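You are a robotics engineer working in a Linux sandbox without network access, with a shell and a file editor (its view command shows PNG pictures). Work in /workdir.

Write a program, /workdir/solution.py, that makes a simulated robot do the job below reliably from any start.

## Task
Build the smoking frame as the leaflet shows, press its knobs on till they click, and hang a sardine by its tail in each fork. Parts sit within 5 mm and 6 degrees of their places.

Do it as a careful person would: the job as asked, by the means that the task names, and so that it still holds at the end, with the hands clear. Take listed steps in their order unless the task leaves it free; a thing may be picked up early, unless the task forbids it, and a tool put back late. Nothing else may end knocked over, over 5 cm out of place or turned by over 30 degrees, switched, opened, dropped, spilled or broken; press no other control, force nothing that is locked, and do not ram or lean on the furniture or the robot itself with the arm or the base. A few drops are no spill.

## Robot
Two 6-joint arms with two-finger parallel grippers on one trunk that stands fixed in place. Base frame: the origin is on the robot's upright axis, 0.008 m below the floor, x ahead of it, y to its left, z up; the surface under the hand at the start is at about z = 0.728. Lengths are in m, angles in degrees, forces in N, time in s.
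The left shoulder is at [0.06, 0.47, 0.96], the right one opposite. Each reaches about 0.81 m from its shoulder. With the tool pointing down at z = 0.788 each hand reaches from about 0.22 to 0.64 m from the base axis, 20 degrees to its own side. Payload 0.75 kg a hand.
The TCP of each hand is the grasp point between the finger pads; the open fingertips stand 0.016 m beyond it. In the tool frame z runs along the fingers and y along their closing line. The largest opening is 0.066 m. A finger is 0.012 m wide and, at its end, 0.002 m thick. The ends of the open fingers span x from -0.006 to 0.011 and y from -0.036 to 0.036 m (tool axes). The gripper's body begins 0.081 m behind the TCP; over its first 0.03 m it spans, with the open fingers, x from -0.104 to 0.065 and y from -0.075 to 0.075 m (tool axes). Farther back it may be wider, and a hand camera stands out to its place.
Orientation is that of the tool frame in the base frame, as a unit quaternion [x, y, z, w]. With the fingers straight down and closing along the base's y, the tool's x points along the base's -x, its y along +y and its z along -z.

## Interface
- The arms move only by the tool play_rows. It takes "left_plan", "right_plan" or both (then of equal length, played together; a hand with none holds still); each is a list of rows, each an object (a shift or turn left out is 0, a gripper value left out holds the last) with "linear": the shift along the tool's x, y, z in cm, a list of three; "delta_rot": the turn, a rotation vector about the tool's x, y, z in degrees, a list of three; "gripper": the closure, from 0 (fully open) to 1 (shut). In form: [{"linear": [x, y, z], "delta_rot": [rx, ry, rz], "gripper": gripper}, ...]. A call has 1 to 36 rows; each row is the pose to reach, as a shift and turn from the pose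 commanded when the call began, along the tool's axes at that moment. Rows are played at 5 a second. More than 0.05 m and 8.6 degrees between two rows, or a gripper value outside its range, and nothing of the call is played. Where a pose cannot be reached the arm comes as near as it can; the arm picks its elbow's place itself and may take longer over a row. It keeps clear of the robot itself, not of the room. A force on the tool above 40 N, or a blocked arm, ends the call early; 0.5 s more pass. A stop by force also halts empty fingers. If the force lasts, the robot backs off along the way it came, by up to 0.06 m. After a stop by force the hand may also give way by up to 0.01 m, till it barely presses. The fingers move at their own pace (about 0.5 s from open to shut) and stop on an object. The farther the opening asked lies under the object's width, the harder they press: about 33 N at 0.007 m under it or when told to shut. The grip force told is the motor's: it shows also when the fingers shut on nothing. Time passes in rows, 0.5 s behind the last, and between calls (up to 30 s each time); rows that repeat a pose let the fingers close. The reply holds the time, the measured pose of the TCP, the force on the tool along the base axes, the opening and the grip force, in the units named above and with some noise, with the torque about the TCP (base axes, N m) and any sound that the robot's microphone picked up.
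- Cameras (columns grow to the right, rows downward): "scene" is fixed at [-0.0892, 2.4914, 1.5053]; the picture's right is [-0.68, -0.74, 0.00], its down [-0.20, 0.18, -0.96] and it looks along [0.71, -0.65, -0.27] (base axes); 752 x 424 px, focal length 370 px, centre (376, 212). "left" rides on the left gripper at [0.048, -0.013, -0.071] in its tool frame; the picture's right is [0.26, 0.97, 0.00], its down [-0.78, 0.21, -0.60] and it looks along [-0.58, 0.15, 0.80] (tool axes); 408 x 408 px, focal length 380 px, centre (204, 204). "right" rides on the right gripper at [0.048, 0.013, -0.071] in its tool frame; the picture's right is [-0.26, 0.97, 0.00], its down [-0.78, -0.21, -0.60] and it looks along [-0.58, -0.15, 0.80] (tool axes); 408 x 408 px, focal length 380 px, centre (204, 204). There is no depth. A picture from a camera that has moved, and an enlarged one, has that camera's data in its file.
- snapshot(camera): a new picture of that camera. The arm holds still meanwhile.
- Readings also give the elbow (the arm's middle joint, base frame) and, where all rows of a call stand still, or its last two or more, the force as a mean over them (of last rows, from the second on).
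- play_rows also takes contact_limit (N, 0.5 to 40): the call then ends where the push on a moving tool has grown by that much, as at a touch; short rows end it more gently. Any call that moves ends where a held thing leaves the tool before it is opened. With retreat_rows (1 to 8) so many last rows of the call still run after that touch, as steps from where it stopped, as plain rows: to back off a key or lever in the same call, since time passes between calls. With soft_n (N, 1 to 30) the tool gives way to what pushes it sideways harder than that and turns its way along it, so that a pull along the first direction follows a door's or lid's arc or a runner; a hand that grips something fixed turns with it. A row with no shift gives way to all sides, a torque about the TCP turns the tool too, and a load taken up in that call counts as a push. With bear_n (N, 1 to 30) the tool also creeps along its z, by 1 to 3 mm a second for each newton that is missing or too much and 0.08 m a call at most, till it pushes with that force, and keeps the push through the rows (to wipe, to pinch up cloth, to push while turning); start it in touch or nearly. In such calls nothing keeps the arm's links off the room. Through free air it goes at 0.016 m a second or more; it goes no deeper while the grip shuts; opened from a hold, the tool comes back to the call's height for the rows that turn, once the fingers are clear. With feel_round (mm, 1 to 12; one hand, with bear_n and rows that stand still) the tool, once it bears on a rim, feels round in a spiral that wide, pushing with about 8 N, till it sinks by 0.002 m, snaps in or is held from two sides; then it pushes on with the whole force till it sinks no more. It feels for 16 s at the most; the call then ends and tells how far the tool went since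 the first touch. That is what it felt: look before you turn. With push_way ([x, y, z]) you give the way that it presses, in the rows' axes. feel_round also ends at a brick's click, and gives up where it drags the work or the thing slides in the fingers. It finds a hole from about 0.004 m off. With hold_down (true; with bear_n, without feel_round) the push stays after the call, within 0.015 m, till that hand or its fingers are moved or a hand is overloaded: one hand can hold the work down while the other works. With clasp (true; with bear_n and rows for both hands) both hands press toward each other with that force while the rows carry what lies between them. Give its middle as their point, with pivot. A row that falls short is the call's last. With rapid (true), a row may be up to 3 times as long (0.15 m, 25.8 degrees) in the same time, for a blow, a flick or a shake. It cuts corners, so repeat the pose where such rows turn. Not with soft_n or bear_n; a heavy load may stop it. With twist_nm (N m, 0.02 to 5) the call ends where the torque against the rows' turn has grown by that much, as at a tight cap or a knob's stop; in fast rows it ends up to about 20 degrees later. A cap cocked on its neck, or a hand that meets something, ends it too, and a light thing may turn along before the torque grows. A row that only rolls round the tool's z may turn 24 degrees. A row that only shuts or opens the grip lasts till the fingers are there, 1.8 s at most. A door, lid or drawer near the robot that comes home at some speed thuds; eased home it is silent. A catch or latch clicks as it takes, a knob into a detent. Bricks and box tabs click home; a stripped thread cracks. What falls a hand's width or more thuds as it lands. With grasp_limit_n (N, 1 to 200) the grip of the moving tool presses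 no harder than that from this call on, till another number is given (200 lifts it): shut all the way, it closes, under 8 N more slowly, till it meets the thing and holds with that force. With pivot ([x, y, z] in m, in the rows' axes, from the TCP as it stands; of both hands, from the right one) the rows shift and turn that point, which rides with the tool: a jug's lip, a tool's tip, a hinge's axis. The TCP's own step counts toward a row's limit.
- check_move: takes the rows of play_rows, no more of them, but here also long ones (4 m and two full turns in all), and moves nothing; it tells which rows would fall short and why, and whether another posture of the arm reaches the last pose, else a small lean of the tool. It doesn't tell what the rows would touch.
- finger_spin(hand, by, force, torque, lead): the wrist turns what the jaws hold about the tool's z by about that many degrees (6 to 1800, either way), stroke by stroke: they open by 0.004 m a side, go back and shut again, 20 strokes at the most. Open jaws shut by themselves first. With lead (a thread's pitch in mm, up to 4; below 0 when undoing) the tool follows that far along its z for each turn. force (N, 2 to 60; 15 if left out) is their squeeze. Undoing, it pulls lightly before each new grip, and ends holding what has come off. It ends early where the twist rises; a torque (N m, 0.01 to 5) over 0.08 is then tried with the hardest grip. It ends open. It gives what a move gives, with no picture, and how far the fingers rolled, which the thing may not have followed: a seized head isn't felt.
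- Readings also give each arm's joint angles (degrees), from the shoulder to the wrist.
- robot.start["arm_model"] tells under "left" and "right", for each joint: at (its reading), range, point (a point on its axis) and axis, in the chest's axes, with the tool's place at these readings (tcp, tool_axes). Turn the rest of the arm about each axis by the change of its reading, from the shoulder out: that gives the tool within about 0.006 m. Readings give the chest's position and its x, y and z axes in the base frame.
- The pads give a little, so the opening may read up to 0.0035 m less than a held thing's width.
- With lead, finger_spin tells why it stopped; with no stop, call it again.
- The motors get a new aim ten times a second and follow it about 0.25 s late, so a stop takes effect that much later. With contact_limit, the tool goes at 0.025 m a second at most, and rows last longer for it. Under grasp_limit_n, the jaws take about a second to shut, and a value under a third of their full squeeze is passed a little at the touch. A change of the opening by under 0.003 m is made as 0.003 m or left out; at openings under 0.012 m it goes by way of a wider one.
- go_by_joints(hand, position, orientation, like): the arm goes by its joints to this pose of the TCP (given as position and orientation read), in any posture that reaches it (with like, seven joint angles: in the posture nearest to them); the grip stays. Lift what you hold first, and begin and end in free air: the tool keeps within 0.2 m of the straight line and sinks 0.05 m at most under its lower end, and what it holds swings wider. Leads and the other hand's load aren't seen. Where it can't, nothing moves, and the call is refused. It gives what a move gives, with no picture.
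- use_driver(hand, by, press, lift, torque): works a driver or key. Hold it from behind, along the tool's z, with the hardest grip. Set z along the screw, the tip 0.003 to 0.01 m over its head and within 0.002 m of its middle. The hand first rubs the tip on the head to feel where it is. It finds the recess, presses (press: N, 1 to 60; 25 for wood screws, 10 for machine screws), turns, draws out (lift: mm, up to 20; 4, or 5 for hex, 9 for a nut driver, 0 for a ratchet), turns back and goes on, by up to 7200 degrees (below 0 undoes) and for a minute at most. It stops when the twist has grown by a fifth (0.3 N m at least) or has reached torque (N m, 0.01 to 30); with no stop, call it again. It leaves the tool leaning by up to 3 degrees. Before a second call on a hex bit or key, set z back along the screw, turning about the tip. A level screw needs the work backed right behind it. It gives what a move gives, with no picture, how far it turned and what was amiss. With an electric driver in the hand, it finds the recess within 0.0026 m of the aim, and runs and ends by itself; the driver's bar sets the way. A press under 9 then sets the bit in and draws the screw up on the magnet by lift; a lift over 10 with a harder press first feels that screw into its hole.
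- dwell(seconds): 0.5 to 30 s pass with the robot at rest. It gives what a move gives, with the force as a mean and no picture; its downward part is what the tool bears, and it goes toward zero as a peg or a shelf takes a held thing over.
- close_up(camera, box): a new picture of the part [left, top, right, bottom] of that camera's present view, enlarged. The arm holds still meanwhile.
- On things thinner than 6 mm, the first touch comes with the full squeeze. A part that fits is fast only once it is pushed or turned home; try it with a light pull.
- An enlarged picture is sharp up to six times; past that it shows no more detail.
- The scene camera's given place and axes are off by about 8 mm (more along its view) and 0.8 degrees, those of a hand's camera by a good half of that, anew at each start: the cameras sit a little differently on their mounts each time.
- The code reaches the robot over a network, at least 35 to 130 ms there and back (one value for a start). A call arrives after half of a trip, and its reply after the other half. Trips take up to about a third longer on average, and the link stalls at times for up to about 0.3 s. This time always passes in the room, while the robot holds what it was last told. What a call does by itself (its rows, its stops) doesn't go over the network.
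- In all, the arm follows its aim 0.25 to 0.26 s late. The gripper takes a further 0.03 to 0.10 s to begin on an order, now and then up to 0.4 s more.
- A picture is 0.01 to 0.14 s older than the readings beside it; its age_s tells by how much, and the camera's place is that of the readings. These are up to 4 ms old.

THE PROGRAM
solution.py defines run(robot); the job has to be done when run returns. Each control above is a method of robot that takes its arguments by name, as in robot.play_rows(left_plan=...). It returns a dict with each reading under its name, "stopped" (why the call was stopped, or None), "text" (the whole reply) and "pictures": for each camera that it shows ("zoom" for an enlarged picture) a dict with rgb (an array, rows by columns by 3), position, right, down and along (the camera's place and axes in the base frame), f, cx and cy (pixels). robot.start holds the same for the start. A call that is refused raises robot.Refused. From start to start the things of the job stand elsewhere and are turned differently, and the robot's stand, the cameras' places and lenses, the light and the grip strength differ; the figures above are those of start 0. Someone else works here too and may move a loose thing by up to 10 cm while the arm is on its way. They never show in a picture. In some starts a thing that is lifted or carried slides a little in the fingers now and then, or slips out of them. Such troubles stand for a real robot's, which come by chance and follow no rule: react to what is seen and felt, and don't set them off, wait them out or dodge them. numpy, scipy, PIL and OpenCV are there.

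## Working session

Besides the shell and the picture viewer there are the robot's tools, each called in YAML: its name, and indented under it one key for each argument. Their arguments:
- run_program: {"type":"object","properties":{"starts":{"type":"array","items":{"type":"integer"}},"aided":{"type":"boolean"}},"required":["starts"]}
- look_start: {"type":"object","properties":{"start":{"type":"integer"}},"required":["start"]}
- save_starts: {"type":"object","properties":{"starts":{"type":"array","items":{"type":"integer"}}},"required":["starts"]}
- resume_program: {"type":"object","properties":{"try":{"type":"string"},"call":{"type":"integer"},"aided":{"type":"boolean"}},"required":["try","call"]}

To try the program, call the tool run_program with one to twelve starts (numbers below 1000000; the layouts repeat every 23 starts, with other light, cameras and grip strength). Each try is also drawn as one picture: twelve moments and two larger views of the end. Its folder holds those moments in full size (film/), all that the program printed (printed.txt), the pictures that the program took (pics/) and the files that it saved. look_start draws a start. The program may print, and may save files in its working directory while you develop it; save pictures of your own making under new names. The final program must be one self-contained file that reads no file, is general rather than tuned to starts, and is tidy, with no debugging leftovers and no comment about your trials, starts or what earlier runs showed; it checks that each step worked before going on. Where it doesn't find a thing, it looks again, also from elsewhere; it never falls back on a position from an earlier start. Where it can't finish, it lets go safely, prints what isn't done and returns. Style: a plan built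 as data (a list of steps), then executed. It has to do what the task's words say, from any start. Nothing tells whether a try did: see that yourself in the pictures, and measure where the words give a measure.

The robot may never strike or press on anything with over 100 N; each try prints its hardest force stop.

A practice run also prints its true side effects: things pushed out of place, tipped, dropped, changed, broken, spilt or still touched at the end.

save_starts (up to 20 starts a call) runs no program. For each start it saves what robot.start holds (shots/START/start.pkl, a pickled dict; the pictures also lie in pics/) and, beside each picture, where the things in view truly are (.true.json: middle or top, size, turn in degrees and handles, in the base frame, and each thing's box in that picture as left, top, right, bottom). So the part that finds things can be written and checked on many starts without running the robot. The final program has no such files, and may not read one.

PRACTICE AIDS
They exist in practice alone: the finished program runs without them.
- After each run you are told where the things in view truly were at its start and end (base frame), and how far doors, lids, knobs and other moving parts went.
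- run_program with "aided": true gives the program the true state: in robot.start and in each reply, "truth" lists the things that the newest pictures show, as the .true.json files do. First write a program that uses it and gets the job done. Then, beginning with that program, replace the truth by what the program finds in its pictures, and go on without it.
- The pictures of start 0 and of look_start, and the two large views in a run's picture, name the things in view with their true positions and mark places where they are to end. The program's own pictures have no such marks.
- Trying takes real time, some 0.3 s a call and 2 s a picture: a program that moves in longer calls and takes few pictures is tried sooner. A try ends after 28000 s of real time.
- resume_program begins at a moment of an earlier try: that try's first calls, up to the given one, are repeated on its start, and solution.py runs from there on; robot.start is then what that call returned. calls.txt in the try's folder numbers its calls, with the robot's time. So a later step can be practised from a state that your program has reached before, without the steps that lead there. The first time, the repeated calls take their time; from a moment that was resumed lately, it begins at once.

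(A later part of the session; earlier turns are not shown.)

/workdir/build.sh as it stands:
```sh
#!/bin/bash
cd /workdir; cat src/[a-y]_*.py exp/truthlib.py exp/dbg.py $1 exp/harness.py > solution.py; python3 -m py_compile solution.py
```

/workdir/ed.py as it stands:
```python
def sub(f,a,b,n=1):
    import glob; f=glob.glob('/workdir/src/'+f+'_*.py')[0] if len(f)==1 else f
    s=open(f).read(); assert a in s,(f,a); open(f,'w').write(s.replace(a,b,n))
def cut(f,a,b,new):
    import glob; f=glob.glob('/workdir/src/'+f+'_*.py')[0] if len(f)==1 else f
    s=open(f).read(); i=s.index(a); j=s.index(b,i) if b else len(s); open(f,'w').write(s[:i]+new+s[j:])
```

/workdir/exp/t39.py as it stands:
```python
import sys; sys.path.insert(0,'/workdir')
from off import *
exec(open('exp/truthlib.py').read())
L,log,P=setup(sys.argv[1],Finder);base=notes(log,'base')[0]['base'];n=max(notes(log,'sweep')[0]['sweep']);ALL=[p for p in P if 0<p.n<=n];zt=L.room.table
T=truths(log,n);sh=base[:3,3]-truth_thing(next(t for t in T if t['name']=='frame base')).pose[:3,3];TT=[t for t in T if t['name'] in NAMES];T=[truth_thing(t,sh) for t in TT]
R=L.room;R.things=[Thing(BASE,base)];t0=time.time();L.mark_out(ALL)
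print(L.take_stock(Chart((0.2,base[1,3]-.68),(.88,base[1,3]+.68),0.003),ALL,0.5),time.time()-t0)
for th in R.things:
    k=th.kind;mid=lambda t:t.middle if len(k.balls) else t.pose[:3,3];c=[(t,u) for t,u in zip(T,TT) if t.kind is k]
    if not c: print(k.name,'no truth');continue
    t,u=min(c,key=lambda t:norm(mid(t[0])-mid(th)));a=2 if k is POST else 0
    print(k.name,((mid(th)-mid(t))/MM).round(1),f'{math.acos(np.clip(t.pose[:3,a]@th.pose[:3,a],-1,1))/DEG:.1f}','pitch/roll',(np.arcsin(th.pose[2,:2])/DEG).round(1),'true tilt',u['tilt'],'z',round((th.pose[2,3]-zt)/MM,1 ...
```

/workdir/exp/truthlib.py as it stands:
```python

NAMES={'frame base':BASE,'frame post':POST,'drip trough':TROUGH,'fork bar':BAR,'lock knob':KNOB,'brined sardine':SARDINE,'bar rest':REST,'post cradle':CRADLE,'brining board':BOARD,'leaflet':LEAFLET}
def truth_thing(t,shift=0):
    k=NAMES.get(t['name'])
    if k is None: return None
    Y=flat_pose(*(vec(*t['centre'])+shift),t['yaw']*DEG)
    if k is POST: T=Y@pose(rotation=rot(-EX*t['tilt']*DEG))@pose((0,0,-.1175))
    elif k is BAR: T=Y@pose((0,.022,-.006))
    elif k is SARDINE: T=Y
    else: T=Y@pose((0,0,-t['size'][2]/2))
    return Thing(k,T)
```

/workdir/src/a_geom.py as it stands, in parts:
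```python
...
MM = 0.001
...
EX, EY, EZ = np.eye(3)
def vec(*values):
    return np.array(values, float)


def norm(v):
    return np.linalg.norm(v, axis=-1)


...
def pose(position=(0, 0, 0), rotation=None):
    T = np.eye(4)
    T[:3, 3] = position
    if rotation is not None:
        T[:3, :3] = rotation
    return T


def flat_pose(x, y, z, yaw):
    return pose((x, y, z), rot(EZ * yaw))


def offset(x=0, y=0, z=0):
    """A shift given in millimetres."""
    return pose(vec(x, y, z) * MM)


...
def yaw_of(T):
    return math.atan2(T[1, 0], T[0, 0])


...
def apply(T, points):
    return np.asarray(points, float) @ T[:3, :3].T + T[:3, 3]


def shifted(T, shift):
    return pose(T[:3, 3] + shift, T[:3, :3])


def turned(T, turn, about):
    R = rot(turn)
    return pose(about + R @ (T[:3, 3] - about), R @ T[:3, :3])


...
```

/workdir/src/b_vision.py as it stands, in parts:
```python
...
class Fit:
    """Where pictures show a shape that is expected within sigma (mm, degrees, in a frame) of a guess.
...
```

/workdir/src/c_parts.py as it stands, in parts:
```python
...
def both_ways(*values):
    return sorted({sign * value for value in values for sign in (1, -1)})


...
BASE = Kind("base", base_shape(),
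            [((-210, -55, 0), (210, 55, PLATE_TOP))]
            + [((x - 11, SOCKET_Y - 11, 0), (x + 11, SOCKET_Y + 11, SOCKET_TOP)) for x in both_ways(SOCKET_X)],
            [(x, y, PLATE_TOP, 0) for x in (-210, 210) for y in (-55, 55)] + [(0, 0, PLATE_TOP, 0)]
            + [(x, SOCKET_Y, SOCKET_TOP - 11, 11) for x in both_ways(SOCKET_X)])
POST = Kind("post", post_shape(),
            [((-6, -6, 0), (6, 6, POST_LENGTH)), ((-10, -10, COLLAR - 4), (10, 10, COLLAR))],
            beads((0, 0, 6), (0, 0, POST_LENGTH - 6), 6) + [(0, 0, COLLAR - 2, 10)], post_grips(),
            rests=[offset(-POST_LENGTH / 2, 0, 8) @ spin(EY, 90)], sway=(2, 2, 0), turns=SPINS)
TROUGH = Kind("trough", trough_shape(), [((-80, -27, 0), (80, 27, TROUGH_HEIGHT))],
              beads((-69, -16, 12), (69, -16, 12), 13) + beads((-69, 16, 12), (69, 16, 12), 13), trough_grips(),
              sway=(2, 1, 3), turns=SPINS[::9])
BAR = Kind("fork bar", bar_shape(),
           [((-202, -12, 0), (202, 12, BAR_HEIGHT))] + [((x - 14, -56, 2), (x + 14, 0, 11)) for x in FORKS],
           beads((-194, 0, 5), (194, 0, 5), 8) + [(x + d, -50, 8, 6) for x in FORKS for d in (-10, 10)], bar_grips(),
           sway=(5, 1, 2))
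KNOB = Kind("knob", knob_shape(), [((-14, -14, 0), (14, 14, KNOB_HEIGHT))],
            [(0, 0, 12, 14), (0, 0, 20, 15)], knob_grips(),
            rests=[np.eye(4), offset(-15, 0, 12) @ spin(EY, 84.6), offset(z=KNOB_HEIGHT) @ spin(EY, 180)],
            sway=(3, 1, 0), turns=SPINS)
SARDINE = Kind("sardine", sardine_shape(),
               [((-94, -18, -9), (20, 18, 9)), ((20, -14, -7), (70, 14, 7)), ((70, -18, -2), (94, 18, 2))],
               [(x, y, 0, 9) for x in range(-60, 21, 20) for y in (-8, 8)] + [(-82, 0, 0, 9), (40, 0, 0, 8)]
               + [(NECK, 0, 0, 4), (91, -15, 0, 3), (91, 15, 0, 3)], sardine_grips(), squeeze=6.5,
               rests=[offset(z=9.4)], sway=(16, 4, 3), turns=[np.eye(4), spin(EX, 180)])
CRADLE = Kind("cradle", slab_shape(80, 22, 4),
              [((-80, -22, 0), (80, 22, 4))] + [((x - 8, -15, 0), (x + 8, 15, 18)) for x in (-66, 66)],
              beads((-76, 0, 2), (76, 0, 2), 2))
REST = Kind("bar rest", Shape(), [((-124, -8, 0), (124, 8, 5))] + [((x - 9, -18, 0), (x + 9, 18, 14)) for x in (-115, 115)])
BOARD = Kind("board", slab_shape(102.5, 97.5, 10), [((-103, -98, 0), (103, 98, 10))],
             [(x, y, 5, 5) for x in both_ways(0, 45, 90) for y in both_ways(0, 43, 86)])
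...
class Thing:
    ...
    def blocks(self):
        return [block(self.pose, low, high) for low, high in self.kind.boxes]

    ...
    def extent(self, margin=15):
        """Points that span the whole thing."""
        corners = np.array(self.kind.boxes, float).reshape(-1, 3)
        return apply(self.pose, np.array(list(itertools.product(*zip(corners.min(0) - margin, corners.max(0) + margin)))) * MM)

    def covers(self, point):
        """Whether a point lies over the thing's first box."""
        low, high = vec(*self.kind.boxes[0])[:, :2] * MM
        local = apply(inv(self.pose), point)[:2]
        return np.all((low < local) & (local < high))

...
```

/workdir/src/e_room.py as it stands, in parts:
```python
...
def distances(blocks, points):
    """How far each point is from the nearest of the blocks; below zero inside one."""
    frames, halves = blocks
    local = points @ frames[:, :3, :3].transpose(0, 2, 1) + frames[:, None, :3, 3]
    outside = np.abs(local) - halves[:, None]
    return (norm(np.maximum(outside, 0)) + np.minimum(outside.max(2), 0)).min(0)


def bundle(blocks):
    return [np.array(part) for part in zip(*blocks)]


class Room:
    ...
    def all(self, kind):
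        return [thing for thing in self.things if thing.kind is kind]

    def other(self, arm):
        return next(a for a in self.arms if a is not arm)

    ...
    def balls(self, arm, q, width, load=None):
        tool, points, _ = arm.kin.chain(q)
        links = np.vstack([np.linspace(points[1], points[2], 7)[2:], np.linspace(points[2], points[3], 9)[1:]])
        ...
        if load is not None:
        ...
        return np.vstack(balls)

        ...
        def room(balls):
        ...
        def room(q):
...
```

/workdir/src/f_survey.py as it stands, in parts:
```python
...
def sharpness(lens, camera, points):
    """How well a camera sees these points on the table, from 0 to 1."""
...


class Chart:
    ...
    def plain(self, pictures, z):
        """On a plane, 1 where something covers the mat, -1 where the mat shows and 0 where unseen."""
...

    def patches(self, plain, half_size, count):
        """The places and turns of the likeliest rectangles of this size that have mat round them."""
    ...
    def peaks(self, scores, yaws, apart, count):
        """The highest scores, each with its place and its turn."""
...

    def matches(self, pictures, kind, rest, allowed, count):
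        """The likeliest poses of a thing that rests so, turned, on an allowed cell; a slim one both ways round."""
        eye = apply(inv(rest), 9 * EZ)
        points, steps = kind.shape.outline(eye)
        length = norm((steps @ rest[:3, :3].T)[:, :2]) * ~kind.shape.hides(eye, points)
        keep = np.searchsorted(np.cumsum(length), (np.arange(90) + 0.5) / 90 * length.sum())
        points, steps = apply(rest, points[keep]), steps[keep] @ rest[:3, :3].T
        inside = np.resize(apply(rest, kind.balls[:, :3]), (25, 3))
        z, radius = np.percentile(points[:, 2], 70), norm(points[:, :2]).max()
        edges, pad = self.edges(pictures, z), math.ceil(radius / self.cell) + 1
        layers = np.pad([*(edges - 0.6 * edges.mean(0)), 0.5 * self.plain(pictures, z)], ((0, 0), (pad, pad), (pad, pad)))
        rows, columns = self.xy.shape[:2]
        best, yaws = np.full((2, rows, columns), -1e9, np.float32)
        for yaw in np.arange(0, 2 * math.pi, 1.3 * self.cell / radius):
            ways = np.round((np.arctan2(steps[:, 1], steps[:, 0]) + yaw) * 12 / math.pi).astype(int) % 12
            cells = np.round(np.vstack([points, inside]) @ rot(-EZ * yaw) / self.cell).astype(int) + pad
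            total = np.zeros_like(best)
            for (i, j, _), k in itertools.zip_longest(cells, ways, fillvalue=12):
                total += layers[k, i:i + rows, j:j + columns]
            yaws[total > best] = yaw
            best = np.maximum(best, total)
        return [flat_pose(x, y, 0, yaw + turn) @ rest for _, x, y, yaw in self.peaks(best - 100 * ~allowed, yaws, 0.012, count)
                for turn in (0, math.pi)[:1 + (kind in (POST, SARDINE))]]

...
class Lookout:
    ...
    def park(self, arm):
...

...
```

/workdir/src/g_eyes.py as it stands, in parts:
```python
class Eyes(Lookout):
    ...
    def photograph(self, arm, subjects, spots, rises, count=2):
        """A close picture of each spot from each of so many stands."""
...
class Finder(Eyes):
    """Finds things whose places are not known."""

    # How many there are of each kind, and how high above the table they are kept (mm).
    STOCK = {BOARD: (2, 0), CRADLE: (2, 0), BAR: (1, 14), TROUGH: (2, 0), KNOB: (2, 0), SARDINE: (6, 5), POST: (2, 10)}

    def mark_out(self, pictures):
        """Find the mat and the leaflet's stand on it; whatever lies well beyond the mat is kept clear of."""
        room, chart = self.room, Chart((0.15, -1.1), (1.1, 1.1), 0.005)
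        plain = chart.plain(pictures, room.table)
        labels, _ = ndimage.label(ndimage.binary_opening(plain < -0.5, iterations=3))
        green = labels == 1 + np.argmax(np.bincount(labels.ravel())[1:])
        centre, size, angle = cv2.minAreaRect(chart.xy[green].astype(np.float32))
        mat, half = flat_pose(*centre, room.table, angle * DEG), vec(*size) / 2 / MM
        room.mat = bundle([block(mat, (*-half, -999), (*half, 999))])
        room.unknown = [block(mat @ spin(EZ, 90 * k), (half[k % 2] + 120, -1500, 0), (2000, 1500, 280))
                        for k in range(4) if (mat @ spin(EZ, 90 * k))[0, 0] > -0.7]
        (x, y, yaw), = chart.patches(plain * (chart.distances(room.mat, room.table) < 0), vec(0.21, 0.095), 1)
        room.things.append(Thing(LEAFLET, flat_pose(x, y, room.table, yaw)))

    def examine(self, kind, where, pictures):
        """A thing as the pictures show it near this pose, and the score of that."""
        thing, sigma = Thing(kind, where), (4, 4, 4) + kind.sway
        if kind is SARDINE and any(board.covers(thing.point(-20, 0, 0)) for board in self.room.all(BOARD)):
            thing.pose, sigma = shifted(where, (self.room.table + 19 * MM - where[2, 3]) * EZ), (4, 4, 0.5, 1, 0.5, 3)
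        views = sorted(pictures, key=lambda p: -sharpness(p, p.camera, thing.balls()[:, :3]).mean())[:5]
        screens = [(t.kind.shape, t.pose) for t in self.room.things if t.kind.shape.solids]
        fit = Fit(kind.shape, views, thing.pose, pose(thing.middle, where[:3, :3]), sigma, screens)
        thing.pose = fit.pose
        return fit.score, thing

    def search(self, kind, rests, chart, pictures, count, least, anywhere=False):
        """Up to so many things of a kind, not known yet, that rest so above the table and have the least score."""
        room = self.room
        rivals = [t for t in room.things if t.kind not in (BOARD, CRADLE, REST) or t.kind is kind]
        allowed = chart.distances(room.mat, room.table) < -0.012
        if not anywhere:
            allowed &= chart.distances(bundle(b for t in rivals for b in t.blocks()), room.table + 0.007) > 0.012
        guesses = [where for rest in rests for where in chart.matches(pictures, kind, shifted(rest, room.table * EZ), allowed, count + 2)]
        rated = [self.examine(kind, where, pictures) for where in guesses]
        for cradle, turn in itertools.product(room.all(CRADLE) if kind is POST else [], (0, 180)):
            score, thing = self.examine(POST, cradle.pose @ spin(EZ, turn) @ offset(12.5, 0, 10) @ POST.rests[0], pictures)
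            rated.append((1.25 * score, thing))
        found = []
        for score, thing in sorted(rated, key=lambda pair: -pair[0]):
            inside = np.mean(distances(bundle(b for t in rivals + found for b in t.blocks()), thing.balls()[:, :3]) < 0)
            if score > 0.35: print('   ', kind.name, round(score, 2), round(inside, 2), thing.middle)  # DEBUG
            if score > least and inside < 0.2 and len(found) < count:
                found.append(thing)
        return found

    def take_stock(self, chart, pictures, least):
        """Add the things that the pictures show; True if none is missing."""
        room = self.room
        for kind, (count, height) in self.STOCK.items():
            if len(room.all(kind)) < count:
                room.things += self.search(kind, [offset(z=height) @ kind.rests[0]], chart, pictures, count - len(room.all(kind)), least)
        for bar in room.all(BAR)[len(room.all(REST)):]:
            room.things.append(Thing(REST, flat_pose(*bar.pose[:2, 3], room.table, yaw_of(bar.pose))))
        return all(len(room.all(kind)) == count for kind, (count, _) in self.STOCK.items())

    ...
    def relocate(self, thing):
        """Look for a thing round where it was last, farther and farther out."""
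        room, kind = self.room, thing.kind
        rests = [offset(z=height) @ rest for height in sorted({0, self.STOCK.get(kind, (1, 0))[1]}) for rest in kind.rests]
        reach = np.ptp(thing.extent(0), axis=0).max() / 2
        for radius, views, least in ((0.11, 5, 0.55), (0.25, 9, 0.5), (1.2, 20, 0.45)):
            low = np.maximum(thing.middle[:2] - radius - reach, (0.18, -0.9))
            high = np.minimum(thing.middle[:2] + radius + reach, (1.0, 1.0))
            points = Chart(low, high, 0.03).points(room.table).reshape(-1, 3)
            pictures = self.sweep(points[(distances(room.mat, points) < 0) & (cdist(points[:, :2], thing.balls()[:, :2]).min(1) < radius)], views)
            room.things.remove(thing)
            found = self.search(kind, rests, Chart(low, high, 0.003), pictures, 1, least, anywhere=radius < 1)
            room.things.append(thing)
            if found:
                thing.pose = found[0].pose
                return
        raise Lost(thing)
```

```bash
cd /workdir && python3 - <<'EOF'
from ed import *
sub('g','''{BOARD: (2, 0), CRADLE: (2, 0), BAR: (1, 14), TROUGH: (2, 0), KNOB: (2, 0), SARDINE: (6, 5), POST: (2, 10)}''','''{BOARD: (2, 0), BAR: (1, 14), TROUGH: (2, 0), SARDINE: (6, 5), CRADLE: (2, 0), POST: (2, 10), KNOB: (2, 0)}''')
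sub('g','''        (x, y, yaw), = chart.patches(plain * (chart.distances(room.mat, room.table) < 0), vec(0.21, 0.095), 1)
''','''        plain[chart.distances(room.mat, room.table) > 0] = -1
        plain[chart.distances(bundle(room.all(BASE)[0].blocks()), room.table) < 0.01] = -1
        (x, y, yaw), = chart.patches(np.sign(plain - 0.8), vec(0.21, 0.095), 1)
''')
EOF
./build.sh exp/none.py; (python3 exp/t39.py 021_start2 > my/o1.txt & python3 exp/t39.py 021_start1 > my/o2.txt; wait); cat my/o1.txt my/o2.txt | cut -c1-100 | grep -E "post|cradle|leaflet|knob|True|False"
```

```text
    cradle 0.55 0.0 [0.313 0.487 0.725]
    cradle 0.55 0.0 [ 0.318 -0.189  0.726]
    cradle 0.4 0.0 [0.573 0.502 0.73 ]
    cradle 0.36 0.0 [0.58  0.457 0.733]
    post 0.55 0.0 [0.317 0.504 0.742]
    post 0.44 0.0 [ 0.315 -0.206  0.744]
    post 0.43 1.0 [0.317 0.504 0.742]
    post 0.4 0.0 [ 0.323 -0.207  0.744]
    knob 0.67 0.0 [ 0.382 -0.102  0.74 ]
    knob 0.65 0.0 [0.386 0.396 0.74 ]
False 50.64740562438965
leaflet [4.3 0.4 0. ] 178.0 pitch/roll [0. 0.] true tilt 0 z 0.0 0.0
cradle [ 0.7  0.7 -1.2] 179.6 pitch/roll [-0.1 -0.2] true tilt 0 z -1.7 -0.5
cradle [-2.1  1.3 -0.6] 0.2 pitch/roll [0.2 0.2] true tilt 0 z -1.1 -0.5
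post [ 0.5  0.9 -0.2] 0.4 pitch/roll [-89.6  -0.2] true tilt 90 z 16.6 17.5
knob [-1.5  0.6 -0.9] 93.7 pitch/roll [ 0.1 -0. ] true tilt 0 z -0.9 0.0
knob [ 0.7  0.6 -0.8] 82.0 pitch/roll [-0.   0.5] true tilt 0 z -0.8 0.0
    cradle 0.59 0.0 [0.332 0.439 0.717]
    cradle 0.59 0.0 [ 0.276 -0.299  0.717]
    post 0.64 0.0 [0.336 0.455 0.732]
    post 0.58 0.0 [ 0.277 -0.317  0.731]
    post 0.51 1.0 [0.336 0.455 0.732]
    post 0.47 1.0 [ 0.277 -0.317  0.731]
    knob 0.71 0.0 [ 0.351 -0.186  0.73 ]
    knob 0.68 0.0 [0.435 0.29  0.73 ]
True 49.756046295166016
leaflet [ 0.4 -2.9  0. ] 178.0 pitch/roll [0. 0.] true tilt 0 z 0.0 -0.0
cradle [-0.3 -0.2  0.2] 179.8 pitch/roll [-0.2  0.2] true tilt 0 z -0.3 -0.5
cradle [ 0.2 -0.2  0.8] 179.8 pitch/roll [-0.1  0.2] true tilt 0 z 0.3 -0.5
post [-1.7 -0.1  0.1] 0.2 pitch/roll [-89.7   0.2] true tilt 90 z 17.3 17.5
post [-1.  -0.2 -1.5] 0.9 pitch/roll [-89.3  -0.2] true tilt 90 z 17.5 17.5
knob [-0.5 -0.1 -0.6] 117.7 pitch/roll [0.  0.5] true tilt 0 z -0.6 0.0
knob [-0.5 -1.1 -0.7] 46.2 pitch/roll [ 0.3 -0.1] true tilt 0 z -0.7 0.0
```

```bash
cd /workdir && python3 - <<'EOF'
from ed import *
cut('g','''    def examine(self''','''    def take_stock''','''    def examine(self, kind, where, pictures):
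        """The score of a thing near this pose in the pictures, and the thing; a slim one is tried both ways round."""
        middle = Thing(kind, where).middle
        views = sorted(pictures, key=lambda p: -sharpness(p, p.camera, apply(where, kind.balls[:, :3])).mean())[:5]
        screens = [(t.kind.shape, t.pose) for t in self.room.things if t.kind.shape.solids]
        fits = []
        for turn in (0, math.pi) if kind in (POST, SARDINE) else (0,):
            guess, sigma = turned(where, EZ * turn, middle), (4, 4, 4) + kind.sway
            if kind is SARDINE and any(board.covers(apply(guess, -0.02 * EX)) for board in self.room.all(BOARD)):
                guess, sigma = flat_pose(*guess[:2, 3], self.room.table + 19 * MM, yaw_of(guess)), (4, 4, 0.5, 1, 0.5, 3)
            fits.append(Fit(kind.shape, views, guess, pose(middle, guess[:3, :3]), sigma, screens))
        best = max(fits, key=lambda fit: fit.score)
        return best.score, Thing(kind, best.pose)

    def inspect(self, thing):
        """Examine a doubtful thing in close pictures."""
        arm = min(self.arms, key=lambda arm: norm(arm.kin.shoulder - thing.middle) + 0.3 * bool(arm.held))
        self.park(self.room.other(arm))
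        return self.examine(thing.kind, thing.pose, self.photograph(arm, [], [thing.extent()], (45, 90)))

    def search(self, kind, rests, chart, pictures, count, least, anywhere=False):
        """Up to so many things of a kind, not known yet, that rest so above the table and have the least score."""
        room = self.room
        rivals = [t for t in room.things if t.kind not in (BOARD, CRADLE, REST) or t.kind is kind]
        allowed = chart.distances(room.mat, room.table) < -0.012
        if not anywhere:
            allowed &= chart.distances(bundle(b for t in rivals for b in t.blocks()), room.table + 0.007) > 0.012
        guesses = [where for rest in rests for where in chart.matches(pictures, kind, shifted(rest, room.table * EZ), allowed, count + 2)]
        if kind is POST:
            guesses += [cradle.pose @ offset(x, 0, 10) @ POST.rests[0] for cradle in room.all(CRADLE) for x in both_ways(12.5)]
        found, spare_looks = [], 2
        for score, thing in sorted((self.examine(kind, where, pictures) for where in guesses), key=lambda pair: -pair[0]):
            inside = np.mean(distances(bundle(b for t in rivals + found for b in t.blocks()), thing.balls()[:, :3]) < 0)
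            if score > 0.35: print('   ', kind.name, round(score, 2), round(inside, 2), thing.middle)  # DEBUG
            if score > 0.25 and inside < 0.2 and len(found) < count and spare_looks:
                if score < 0.55:
                    score, thing = self.inspect(thing)
                    print('     inspected', round(score, 2), thing.middle)  # DEBUG
                if score > least:
                    found.append(thing)
                else:
                    spare_looks -= 1
        return found

''')
sub('f','''        return [flat_pose(x, y, 0, yaw + turn) @ rest for _, x, y, yaw in self.peaks(best - 100 * ~allowed, yaws, 0.012, count)
                for turn in (0, math.pi)[:1 + (kind in (POST, SARDINE))]]''','''        return [flat_pose(x, y, 0, yaw) @ rest for _, x, y, yaw in self.peaks(best - 100 * ~allowed, yaws, 0.012, count)]''')
sub('f','''on an allowed cell; a slim one both ways round.''','''on an allowed cell.''')
sub('g','''((0.11, 5, 0.55), (0.25, 9, 0.5), (1.2, 20, 0.45))''','''((0.11, 5, 0.52), (0.25, 9, 0.48), (1.2, 20, 0.44))''')
EOF
./build.sh exp/none.py
```

```text
(no output)
```

run_program:
  starts: [1,7,13]
  aided: true

```text
start 1: the program ran to its end; ended at 1585 s after 643 calls; force stops 0; side effects: none; picture: runs/022_start1/film.png
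truly, at the start (base frame, m): frame base middle [0.536, 0.065, 0.735], turned -90.0 degrees; frame post middle [0.341, 0.451, 0.734], turned -12.0 degrees; drip trough middle [0.414, 0.168, 0.728], turned -97.0 degrees; frame post middle [0.282, -0.312, 0.734], turned -176.0 degrees; drip trough middle [0.416, -0.042, 0.728], turned -96.0 degrees; fork bar middle [0.322, 0.063, 0.736], turned -92.0 degrees; brined sardine middle [0.497, 0.48, 0.735], turned -93.0 degrees; brined sardine middle [0.567, 0.448, 0.735], turned 90.0 degrees; brined sardine middle [0.624, 0.516, 0.735], turned 96.0 degrees; brined sardine middle [0.451, -0.337, 0.735], turned -85.0 degrees; brined sardine middle [0.517, -0.335, 0.735], turned -90.0 degrees; brined sardine middle [0.663, -0.338, 0.73], turned -11.0 degrees; lock knob middle [0.44, 0.291, 0.732], turned -58.0 degrees; lock knob middle [0.356, -0.186, 0.732], turned -174.0 degrees; post cradle middle [0.337, 0.439, 0.725], turned -102.0 degrees; post cradle middle [0.28, -0.299, 0.725], turned -86.0 degrees
truly, at the end (base frame, m): frame base middle [0.536, 0.065, 0.735], turned -90.0 degrees; frame post middle [0.566, 0.255, 0.842], turned 161.0 degrees; drip trough middle [0.526, 0.151, 0.736], turned -90.0 degrees; frame post middle [0.568, -0.125, 0.842], turned 1.0 degrees; drip trough middle [0.525, -0.022, 0.736], turned -90.0 degrees; fork bar middle [0.542, 0.065, 0.939], turned -90.0 degrees; brined sardine middle [0.497, 0.48, 0.735], turned -93.0 degrees; brined sardine middle [0.523, 0.094, 0.872], turned -4.0 degrees; brined sardine middle [0.624, 0.516, 0.735], turned 96.0 degrees; brined sardine middle [0.451, -0.337, 0.735], turned -85.0 degrees; brined sardine middle [0.532, 0.036, 0.872], turned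 5.0 degrees; brined sardine middle [0.663, -0.338, 0.73], turned -11.0 degrees; lock knob middle [0.564, 0.255, 0.959], turned -6.0 degrees; lock knob middle [0.566, -0.125, 0.958], turned 87.0 degrees

start 7: the program ran to its end; ended at 1282 s after 520 calls; force stops 0; side effects: sf sardine0 is still touched; picture: runs/022_start7/film.png
truly, at the start (base frame, m): frame base middle [0.48, -0.091, 0.73], turned -83.0 degrees; frame post middle [0.225, 0.276, 0.729], turned 4.0 degrees; drip trough middle [0.344, 0.064, 0.723], turned -87.0 degrees; frame post middle [0.263, -0.458, 0.729], turned -171.0 degrees; drip trough middle [0.359, -0.203, 0.723], turned -90.0 degrees; fork bar middle [0.253, -0.084, 0.731], turned -89.0 degrees; brined sardine middle [0.408, 0.281, 0.731], turned 101.0 degrees; brined sardine middle [0.474, 0.29, 0.731], turned 96.0 degrees; brined sardine middle [0.539, 0.299, 0.731], turned 99.0 degrees; brined sardine middle [0.436, -0.515, 0.731], turned 119.0 degrees; brined sardine middle [0.495, -0.466, 0.731], turned -75.0 degrees; brined sardine middle [0.559, -0.446, 0.731], turned -72.0 degrees; lock knob middle [0.318, 0.259, 0.727], turned -87.0 degrees; lock knob middle [0.319, -0.321, 0.727], turned -100.0 degrees; brining board middle [0.495, -0.464, 0.716], turned -73.0 degrees; post cradle middle [0.26, -0.446, 0.72], turned -81.0 degrees
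truly, at the end (base frame, m): frame base middle [0.48, -0.091, 0.73], turned -83.0 degrees; frame post middle [0.488, 0.102, 0.837], turned 128.0 degrees; drip trough middle [0.459, -0.006, 0.731], turned -83.0 degrees; frame post middle [0.532, -0.276, 0.837], turned 29.0 degrees; drip trough middle [0.481, -0.177, 0.731], turned -83.0 degrees; fork bar middle [0.486, -0.09, 0.935], turned -83.0 degrees; brined sardine middle [0.268, 0.525, 1.199], turned -164.0 degrees; brined sardine middle [0.474, 0.29, 0.731], turned 96.0 degrees; brined sardine middle [0.333, -0.099, 0.721], turned 83.0 degrees; brined sardine middle [0.436, -0.515, 0.731], turned 119.0 degrees; brined sardine middle [0.499, -0.118, 0.866], turned 11.0 degrees; brined sardine middle [0.46, -0.064, 0.868], turned 7.0 degrees; lock knob middle [0.486, 0.102, 0.953], turned -167.0 degrees; lock knob middle [0.531, -0.276, 0.953], turned -5.0 degrees

start 13: the program ran to its end; ended at 723 s after 316 calls; force stops 0; side effects: none; picture: runs/022_start13/film.png
truly, at the start (base frame, m): frame base middle [0.508, -0.005, 0.735], turned -97.0 degrees; frame post middle [0.303, 0.389, 0.734], turned -9.0 degrees; drip trough middle [0.379, 0.165, 0.728], turned -92.0 degrees; frame post middle [0.33, -0.403, 0.734], turned -177.0 degrees; drip trough middle [0.391, -0.077, 0.728], turned -92.0 degrees; fork bar middle [0.268, 0.031, 0.736], turned -96.0 degrees; brined sardine middle [0.441, 0.362, 0.735], turned 87.0 degrees; brined sardine middle [0.507, 0.355, 0.735], turned 82.0 degrees; brined sardine middle [0.623, 0.392, 0.728], turned -102.0 degrees; brined sardine middle [0.439, -0.335, 0.735], turned -93.0 degrees; brined sardine middle [0.505, -0.342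, 0.735], turned -98.0 degrees; brined sardine middle [0.641, -0.349, 0.728], turned -151.0 degrees; lock knob middle [0.366, 0.321, 0.732], turned -136.0 degrees; lock knob middle [0.357, -0.246, 0.732], turned 103.0 degrees; post cradle middle [0.328, -0.391, 0.725], turned -87.0 degrees; brining board middle [0.505, -0.341, 0.721], turned -96.0 degrees
truly, at the end (base frame, m): frame base middle [0.508, -0.005, 0.735], turned -97.0 degrees; frame post middle [0.564, 0.179, 0.842], turned 152.0 degrees; drip trough middle [0.509, 0.08, 0.736], turned -97.0 degrees; frame post middle [0.515, -0.198, 0.842], turned 12.0 degrees; drip trough middle [0.485, -0.091, 0.736], turned -97.0 degrees; fork bar middle [0.553, -0.455, 0.731], turned -162.0 degrees; brined sardine middle [0.441, 0.362, 0.735], turned 87.0 degrees; brined sardine middle [0.507, 0.355, 0.735], turned 82.0 degrees; brined sardine middle [0.623, 0.392, 0.728], turned -102.0 degrees; brined sardine middle [0.439, -0.335, 0.735], turned -93.0 degrees; brined sardine middle [0.504, -0.345, 0.735], turned -98.0 degrees; brined sardine middle [0.645, -0.356, 0.728], turned -155.0 degrees; lock knob middle [0.366, 0.321, 0.732], turned -136.0 degrees; lock knob middle [0.357, -0.246, 0.732], turned 103.0 degrees
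```

```bash
cd /workdir; cat > exp/o.sh <<'EOF'
#!/bin/bash
# brief view of a run's output: o.sh run [from-pattern]
for d in /workdir/runs/$1*; do echo "== $(basename $d)"; sed -n "/${2:-.}/,\$p" $d/out.txt | grep -vE "^    (settle|[a-z ]+ [01]\.[0-9]+ [01]\.)" | grep -vE "${3:-^$}" | sed 's/np.float64//; s/ mm along the frame//g; s/array//; s/  */ /g' | cut -c1-170; done
EOF
chmod +x exp/o.sh; exp/o.sh 022_start1/ "the knob at -190" | head -120
```

```text
== calls.txt
== film
== film.png
== imgs.pkl
== log.pkl
== out.txt
== pics
== printed.txt
== solution.pysed: can't read /workdir/runs/022_start1/calls.txt/out.txt: Not a directory
sed: can't read /workdir/runs/022_start1/film/out.txt: No such file or directory
sed: can't read /workdir/runs/022_start1/film.png/out.txt: Not a directory
sed: can't read /workdir/runs/022_start1/imgs.pkl/out.txt: Not a directory
sed: can't read /workdir/runs/022_start1/log.pkl/out.txt: Not a directory
sed: can't read /workdir/runs/022_start1/out.txt/out.txt: Not a directory
sed: can't read /workdir/runs/022_start1/pics/out.txt: No such file or directory
sed: can't read /workdir/runs/022_start1/printed.txt/out.txt: Not a directory
sed: can't read /workdir/runs/022_start1/solution.py/out.txt: Not a directory
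```

```bash
cd /workdir && sed -i 's#for d in /workdir/runs/$1\*; do#D=/workdir/runs/$1; [ -d $D ] || D=$(ls -d $D*); for d in $D; do#' exp/o.sh; exp/o.sh 022_start1 "the knob at -190" "fit.*(base|fork bar|post)" | head -120
```

```text
== 022_start1
the knob at -190 try 1 call 311
 fit 318 knob [-0. -0.1 -0.2 -0. -0. -0. ] 0.72
 shut 26.5
 put left ((0.2), ([22., 29., 65., 2., 71., -8.])) call 323
 fit 331 knob [-0.1 0.8 -1.4 0.3 0.5 -0. ] 0.63
 hover off 1.4 0.7
 lag -1.5 [0.7 0.1 1.4] [ 8. -3. 1.1]
 lag -1.6 [0.3 0. 1.6] [-1.4 1. 1.9]
 fit 335 knob [ 0.1 -0. -0.3 0.1 0.2 -0. ] 0.49
 end off [1.3958 0.507 ]
 bear [ -0. -0. -14.] [-0.4 0.4 14.1] [0.5615 0.255 0.971 ] 0.0265
 rest [-4.1 2.1 -1. ] [0.5617 0.2548 0.9705]
 fit 345 knob [ 0. -0. 0.6 -0. -0. 0. ] 0.64
 sits [ 0. -0. 0.6 -0. -0. 0. ]
the knob at +190 try 1 call 345
 LOST knob 348
the knob at +190: the knob is not to be seen where it was expected
the knob at +190 try 2 call 348
 sweep 3 354
 fit 356 knob [-0.2 1. 0.7 -0. -0. 0. ] 0.76
 shut 26.5
 put right ((0.2), ([35., 32., 63., -3., 54., 6.])) call 361
 fit 367 knob [ 1.5 -1.1 -0.4 -0.1 0.1 -0.1] 0.66
 hover off 3.8 0.4
 lag -3.3 [2.7 0.5 3.3] [-4.9 -2.5 -0.1]
 lag -1.6 [ 0.8 -0.2 1.6] [1. 1.3 1.4]
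 fit 376 knob [-0.3 -0.4 -0. -0.1 -0.1 0. ] 0.53
 end off [1.4363 0.3873]
 bear [ -0. -0. -14.] [ 1.5 1.7 14.2] [ 0.5627 -0.1268 0.9711] 0.0265
 rest [-2.6 -1.3 -0.8] [ 0.5648 -0.1257 0.9726]
 bear [ -0. -0. -20.] [ 1. 1.9 18.9] [ 0.5621 -0.1278 0.9702] 0.0265
 rest [-2. -0.6 -2. ] [ 0.5636 -0.1263 0.9707]
 LOST post 388
the knob at +190: the post is not to be seen where it was expected
the knob at +190 try 3 call 388
 sweep 6 403
 inspected 0.3 [0.5418 0.175 0.7266]
 sweep 10 429
 inspected 0.54 [0.5025 0.0641 0.7265]
 fit 437 knob [ 1. 2. 0.8 -0. 0. -0. ] 0.67
 shut 26.5
 put right None call 442
 lag 1.8 [-2.3 -2.2 -1.8] [-0.9 -0.5 2.5]
the knob at +190 try 4 call 448
 fit 451 knob [-0.9 -2. -2.3 -0. 0. 0.1] 0.7
 shut 26.2
 put left ((0.2), ([ 31., 16., 85., -10., 68., 44.])) call 455
 lag 0.3 [ 0.1 -0.5 -0.3] [-3.4 0.8 1.5]
the knob at +190 try 5 call 461
 fit 463 knob [-0.1 -0.4 -0.8 -0. 0. -0.1] 0.75
 shut 26.2
 put left ((0.3), ([29., 14., 88., -5., 64., 21.])) call 467
 LOST post 475
the knob at +190: the post is not to be seen where it was expected
the knob at +190 try 6 call 475
 sweep 6 492
 put left None call 493
 lag 1.4 [-0.6 0.9 -1.4] [ 1. -0.8 0.9]
the knob at +190 try 7 call 498
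 fit 501 knob [ 2.6 -3.7 -2.1 0. 0. -0. ] 0.73
 shut 26.2
 put right ((0.6), ([ 38., 35., 57., -15., 61., 32.])) call 510
 fit 518 knob [-1.3 -2.1 3.3 -0. -0.1 -0.1] 0.66
 hover off 6.2 0.1
 lag -1.2 [0.5 1.1 1.2] [-1.6 -1.4 0.3]
 lag -0.4 [ 0.3 -0.2 0.4] [ 0.2 -1.2 0.9]
 fit 524 knob [ 0.7 0.3 -1.4 -0.5 0. 0.3] 0.55
 end off [1.6513 0.7247]
 bear [ -0. -0. -14.] [-0.7 -0.8 12.4] [ 0.5628 -0.1263 0.972 ] 0.0262
 rest [2.1 1.5 2.3] [ 0.5649 -0.1244 0.9727]
 bear [ -0. -0. -20.] [ 1.4 0.7 19.9] [ 0.5622 -0.1265 0.9711] 0.0262
 rest [-2.9 -2.6 -2.9] [ 0.5625 -0.1251 0.9716]
 fit 536 knob [-0.3 0.1 0.7 -0.1 -0.6 0. ] 0.65
 sits [-0.3 0.1 0.7 -0.1 -0.6 0. ]
the sardine at -29 try 1 call 536
 fit 540 sardine [ 3.6 0.4 -0.1 -0. -0. 1.8] 0.75
 shut 33.8
 put left ((0.4), ([ 54., 48., 90., 69., -60., -39.])) call 546
the sardine at -29: no free way for the left arm
the sardine at -29 try 2 call 546
 put left ((0.4), ([ 54., 48., 90., 69., -60., -39.])) call 546
the sardine at -29: no free way for the left arm
the sardine at -29 try 3 call 546
 put left ((1.0), ([ 54., 48., 90., 69., -60., -39.])) call 546
 fit 556 sardine [-3.2 -0.1 2. 3.9 1.2 0.2] 0.59
 hover off 3.1 4.2
 lag 0.5 [0.6 0.5 0.6] [-3.5 3.9 1.5]
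 lag 0.4 [ 0.4 0.7 -0.2] [-3.3 4.9 2. ]
 lag 0.6 [ 0.7 -0.2 0.4] [-2.2 3.1 0.8]
 fit 563 sardine [ 0.8 0.3 -0.1 -0.1 0.4 0.1] 0.79
 end off [1.5444 0.6981]
 fit 570 sardine [-0.4 -8.8 -0.3 -1.8 0. 0.3] 0.58
 sits [-0.4 -8.8 -0.3 -1.8 0. 0.3]
the sardine at +29 try 1 call 570
 fit 576 sardine [ 3.8 -0.2 0.8 0. -0. -2.2] 0.68
 shut 32.4
 put right ((2.7), ([ 61., 62., 48., -80., 57., -78.])) call 583
 fit 591 sardine [ 3.7 -1.8 2.9 0.1 -3.4 0.7] 0.58
 hover off 4.9 3.5
 lag 0.4 [ 0.5 -0.2 0.6] [-3.8 -6.4 1.8]
 lag -0.3 [-0.2 -1.6 1. ] [ 1.3 2.7 -1.1]
 lag 1.7 [ 1.7 -0.6 -0.1] [-4.8 -6.5 1.9]
 fit 598 sardine [-5.2 2.4 -6.5 0.7 5.6 -0.9] 0.72
 end off [10.7111 5.585 ]
 fit 610 sardine [ 3.7 0.2 7.9 0.8 -6.1 -0.9] 0.67
 hover off 3.8 2.4
 lag -0.2 [-0.3 -0.1 -0.5] [-3.2 -5.9 1.7]
 lag 0.7 [ 0.6 0.1 -0.9] [-3.6 -6. 1.9]
 lag 0.7 [ 0.6 0.8 -0.4] [-3.9 -6.6 1.7]
 fit 617 sardine [-4.9 1. -3.3 0.7 0.5 1. ] 0.65
 end off [6.4862 1.2771]
 fit 624 sardine [ 5.6 -3.4 3.9 -2.7 -3. -0.6] 0.63
 hover off 1.7 3.3
 lag 0.6 [ 0.6 -0.5 -0.3] [-4. -6.5 2. ]
 lag 1.4 [ 1.4 -0.4 -0.6] [-4.1 -5.5 2. ]
 lag 0.6 [ 0.6 -0.6 -0.8] [-4.9 -7.7 1.5]
 fit 631 sardine [-2.9 -0.3 -3.5 1.6 -1.1 1.2] 0.64
 end off [4.7882 2.444 ]
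 fit 641 sardine [-0. -2.6 -0.9 -3.8 -0.1 -0.8] 0.71
```

View /workdir/runs/022_start1/film.png

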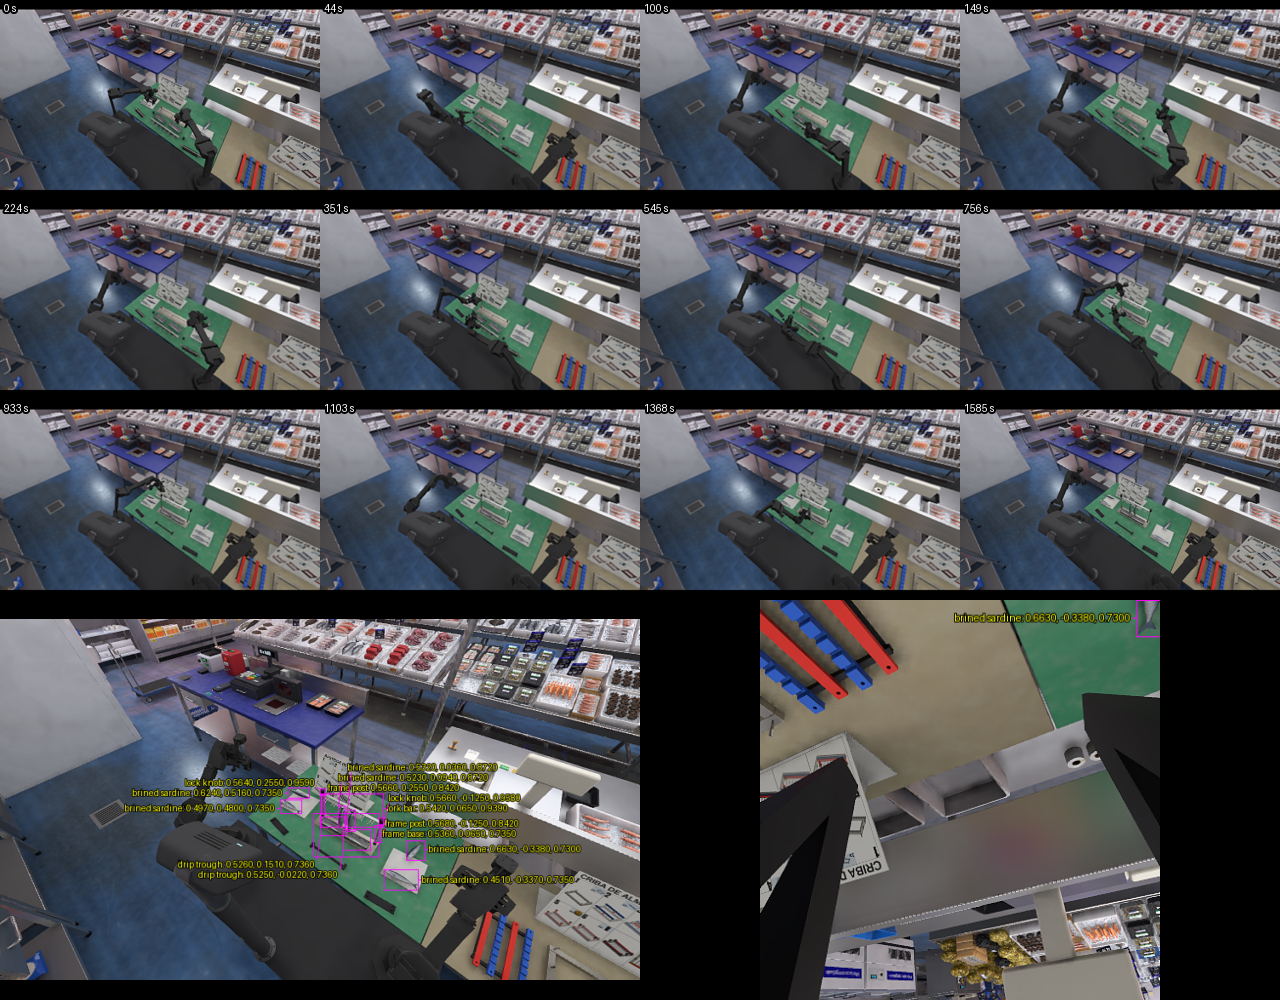

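```bash
cd /workdir && tail -8 runs/022_start1/out.txt | cut -c1-150; exp/o.sh 022_start7 "the fork bar at" "fit.*(base|post)|lag|rest|bear" | awk '!s[$0]++' | head -90
```

```text
the sardine at -87 mm along the frame try 9 call 641
the sardine at -87 mm along the frame: no free way for the right arm
Giving up: the sardine at -87 mm along the frame was tried 9 times
END 643 cpu 249
Not done: the sardine at -87 mm along the frame
Not done: the sardine at +87 mm along the frame
Not done: the sardine at -145 mm along the frame
Not done: the sardine at +145 mm along the frame
== 022_start7
the fork bar at +0 try 1 call 256
 fit 265 fork bar [-0.1 -1. 0.6 -0. -0. 0.3] 0.8
 shut 17.4
 put right ((0.5), ([ 28., 38., 63., 40., 67., -80.])) call 269
 fit 279 fork bar [ 1.7 -1.3 1.9 -0. -0.2 0.4] 0.8
 hover off 5.4 0.8
 fit 288 fork bar [-1.2 1.3 0. 0.3 0.3 -0. ] 0.8
 end off [0.9928 0.7524]
 fit 295 fork bar [-0.6 0.2 0.1 1. -0. -0.1] 0.75
 sits [-0.6 0.2 0.1 1. -0. -0.1]
the knob at -190 try 1 call 295
 fit 298 knob [ 0.8 0.3 0.3 0. -0. 0. ] 0.77
 shut 26.2
 put left ((0.3), ([40., 34., 57., 1., 74., -4.])) call 302
 fit 310 knob [ 0.2 1.2 1.9 -0.1 0.2 0.1] 0.64
 hover off 2.0 0.3
 fit 314 knob [ 0.5 -0.6 -0.8 -0.3 -0.5 0. ] 0.57
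 end off [1.5062 0.7536]
 fit 330 knob [-0.1 -0.1 0.4 -0.2 -0.1 0. ] 0.66
 sits [-0.1 -0.1 0.4 -0.2 -0.1 0. ]
the knob at +190 try 1 call 330
 fit 333 knob [ 0.5 -0.4 -0.1 -0. -0. 0. ] 0.79
 put right ((0.5), ([ 28., 27., 68., -14., 80., -106.])) call 337
 fit 346 knob [ 2. -0.6 0.4 -0.2 -0.4 -0.1] 0.67
 hover off 1.8 0.5
 fit 351 knob [-1.1 -0.2 -0.7 -0.2 0.3 -0.1] 0.6
 end off [1.5012 0.4928]
 fit 364 knob [-0. 0.3 0.7 -0.2 0.1 0. ] 0.66
 sits [-0. 0.3 0.7 -0.2 0.1 0. ]
the sardine at -29 try 1 call 364
 fit 368 sardine [ 0.6 0.5 1.2 -0. 0. -0. ] 0.74
 shut 33.8
 put left None call 372
the sardine at -29: no free way for the left arm
the sardine at -29 try 2 call 372
the sardine at -29 try 3 call 378
 fit 381 sardine [-0.9 0.4 -0.6 -0. 0. 0.1] 0.73
 shut 33.6
 put right ((0.7), ([ 60., 42., 96., 75., -52., -44.])) call 386
the sardine at -29: no free way for the right arm
the sardine at -29 try 4 call 386
 put right ((0.9), ([ 60., 42., 96., 75., -52., -44.])) call 386
the sardine at -29 try 5 call 386
 put right ((0.8), ([ 60., 42., 96., 75., -52., -44.])) call 386
the sardine at -29 try 6 call 386
 put right ((1.7), ([ 60., 42., 96., 75., -52., -44.])) call 386
the sardine at -29 try 7 call 386
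 fit 397 fork bar [-0.3 -2.8 1.2 -0.5 0. 0.1] 0.7
 fit 397 sardine [ 1.1 1.1 4.5 1.5 2. -0.5] 0.76
 hover off 5.5 2.8
 fit 403 fork bar [-0. -3. 0.1 -0.4 0.1 0.2] 0.62
 fit 403 sardine [ 1.2 0.9 -1.2 -0.6 0.3 0.5] 0.79
 end off [2.5457 0.863 ]
 fit 411 fork bar [ 0.3 -3.5 -0. 1.3 0.1 0.1] 0.79
 fit 411 sardine [ 0.1 -9.8 -0.1 -2. -0. 2.5] 0.68
 sits [ 0.1 -9.8 -0.1 -2. -0. 2.5]
the sardine at +29 try 1 call 411
 fit 418 sardine [-0.8 0.4 0. -0. 0. -0. ] 0.68
 shut 31.7
 put right ((1.2), ([ 56., 38., 109., 59., -62., -28.])) call 423
the sardine at +29: no free way for the right arm
the sardine at +29 try 2 call 423
 fit 436 fork bar [ 0.4 -3.9 -0.4 1. 0.1 0. ] 0.79
 fit 436 sardine [ 1.1 0.6 3.1 -1.2 1.5 -1.2] 0.72
 hover off 3.6 1.8
 fit 443 fork bar [-2. 1.7 -1.6 1.2 0. 0. ] 0.62
 fit 443 sardine [ 1.2 -3.3 -7.1 -1. 0.4 -0. ] 0.78
 end off [7.6182 1.2698]
 fit 455 fork bar [ 1.1 -4.1 -0.9 1. 0.1 0.1] 0.63
 fit 455 sardine [-1.6 3.4 7.4 1.4 0.1 0.4] 0.73
 hover off 0.3 0.9
 fit 462 fork bar [-0.5 -3.8 0.2 0.9 0.2 0. ] 0.85
 fit 462 sardine [-2.3 0.1 -0.6 -1.2 -0.4 0.8] 0.71
 end off [2.301 1.417]
 fit 472 fork bar [ 0.5 -4.3 -0.4 1.2 0.1 0.1] 0.74
 fit 472 sardine [-3.1 -1.2 -1.3 -2.9 -0.3 -0.8] 0.6
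 sits [-3.1 -1.2 -1.3 -2.9 -0.3 -0.8]
the sardine at -87 try 1 call 472
 fit 481 sardine [ 1.5 -0.1 -0.1 -0. -0. -0.2] 0.63
 shut 31.9
 put left ((1.9), ([ 67., 58., 64., -91., 71., -58.])) call 486
 fit 494 fork bar [ 0. -3.4 -0.2 0.9 -0. -0.1] 0.48
 fit 494 sardine [ 2.1 0.2 1.3 -1.2 -1.9 -0.1] 0.48
 hover off 2.3 2.3
 LOST fork bar 500
the sardine at -87: the fork bar is not to be seen where it was expected
the sardine at -87 try 2 call 500
 sweep 6 515
 inspected 0.58 [ 0.451 -0.0948 0.7225]
```

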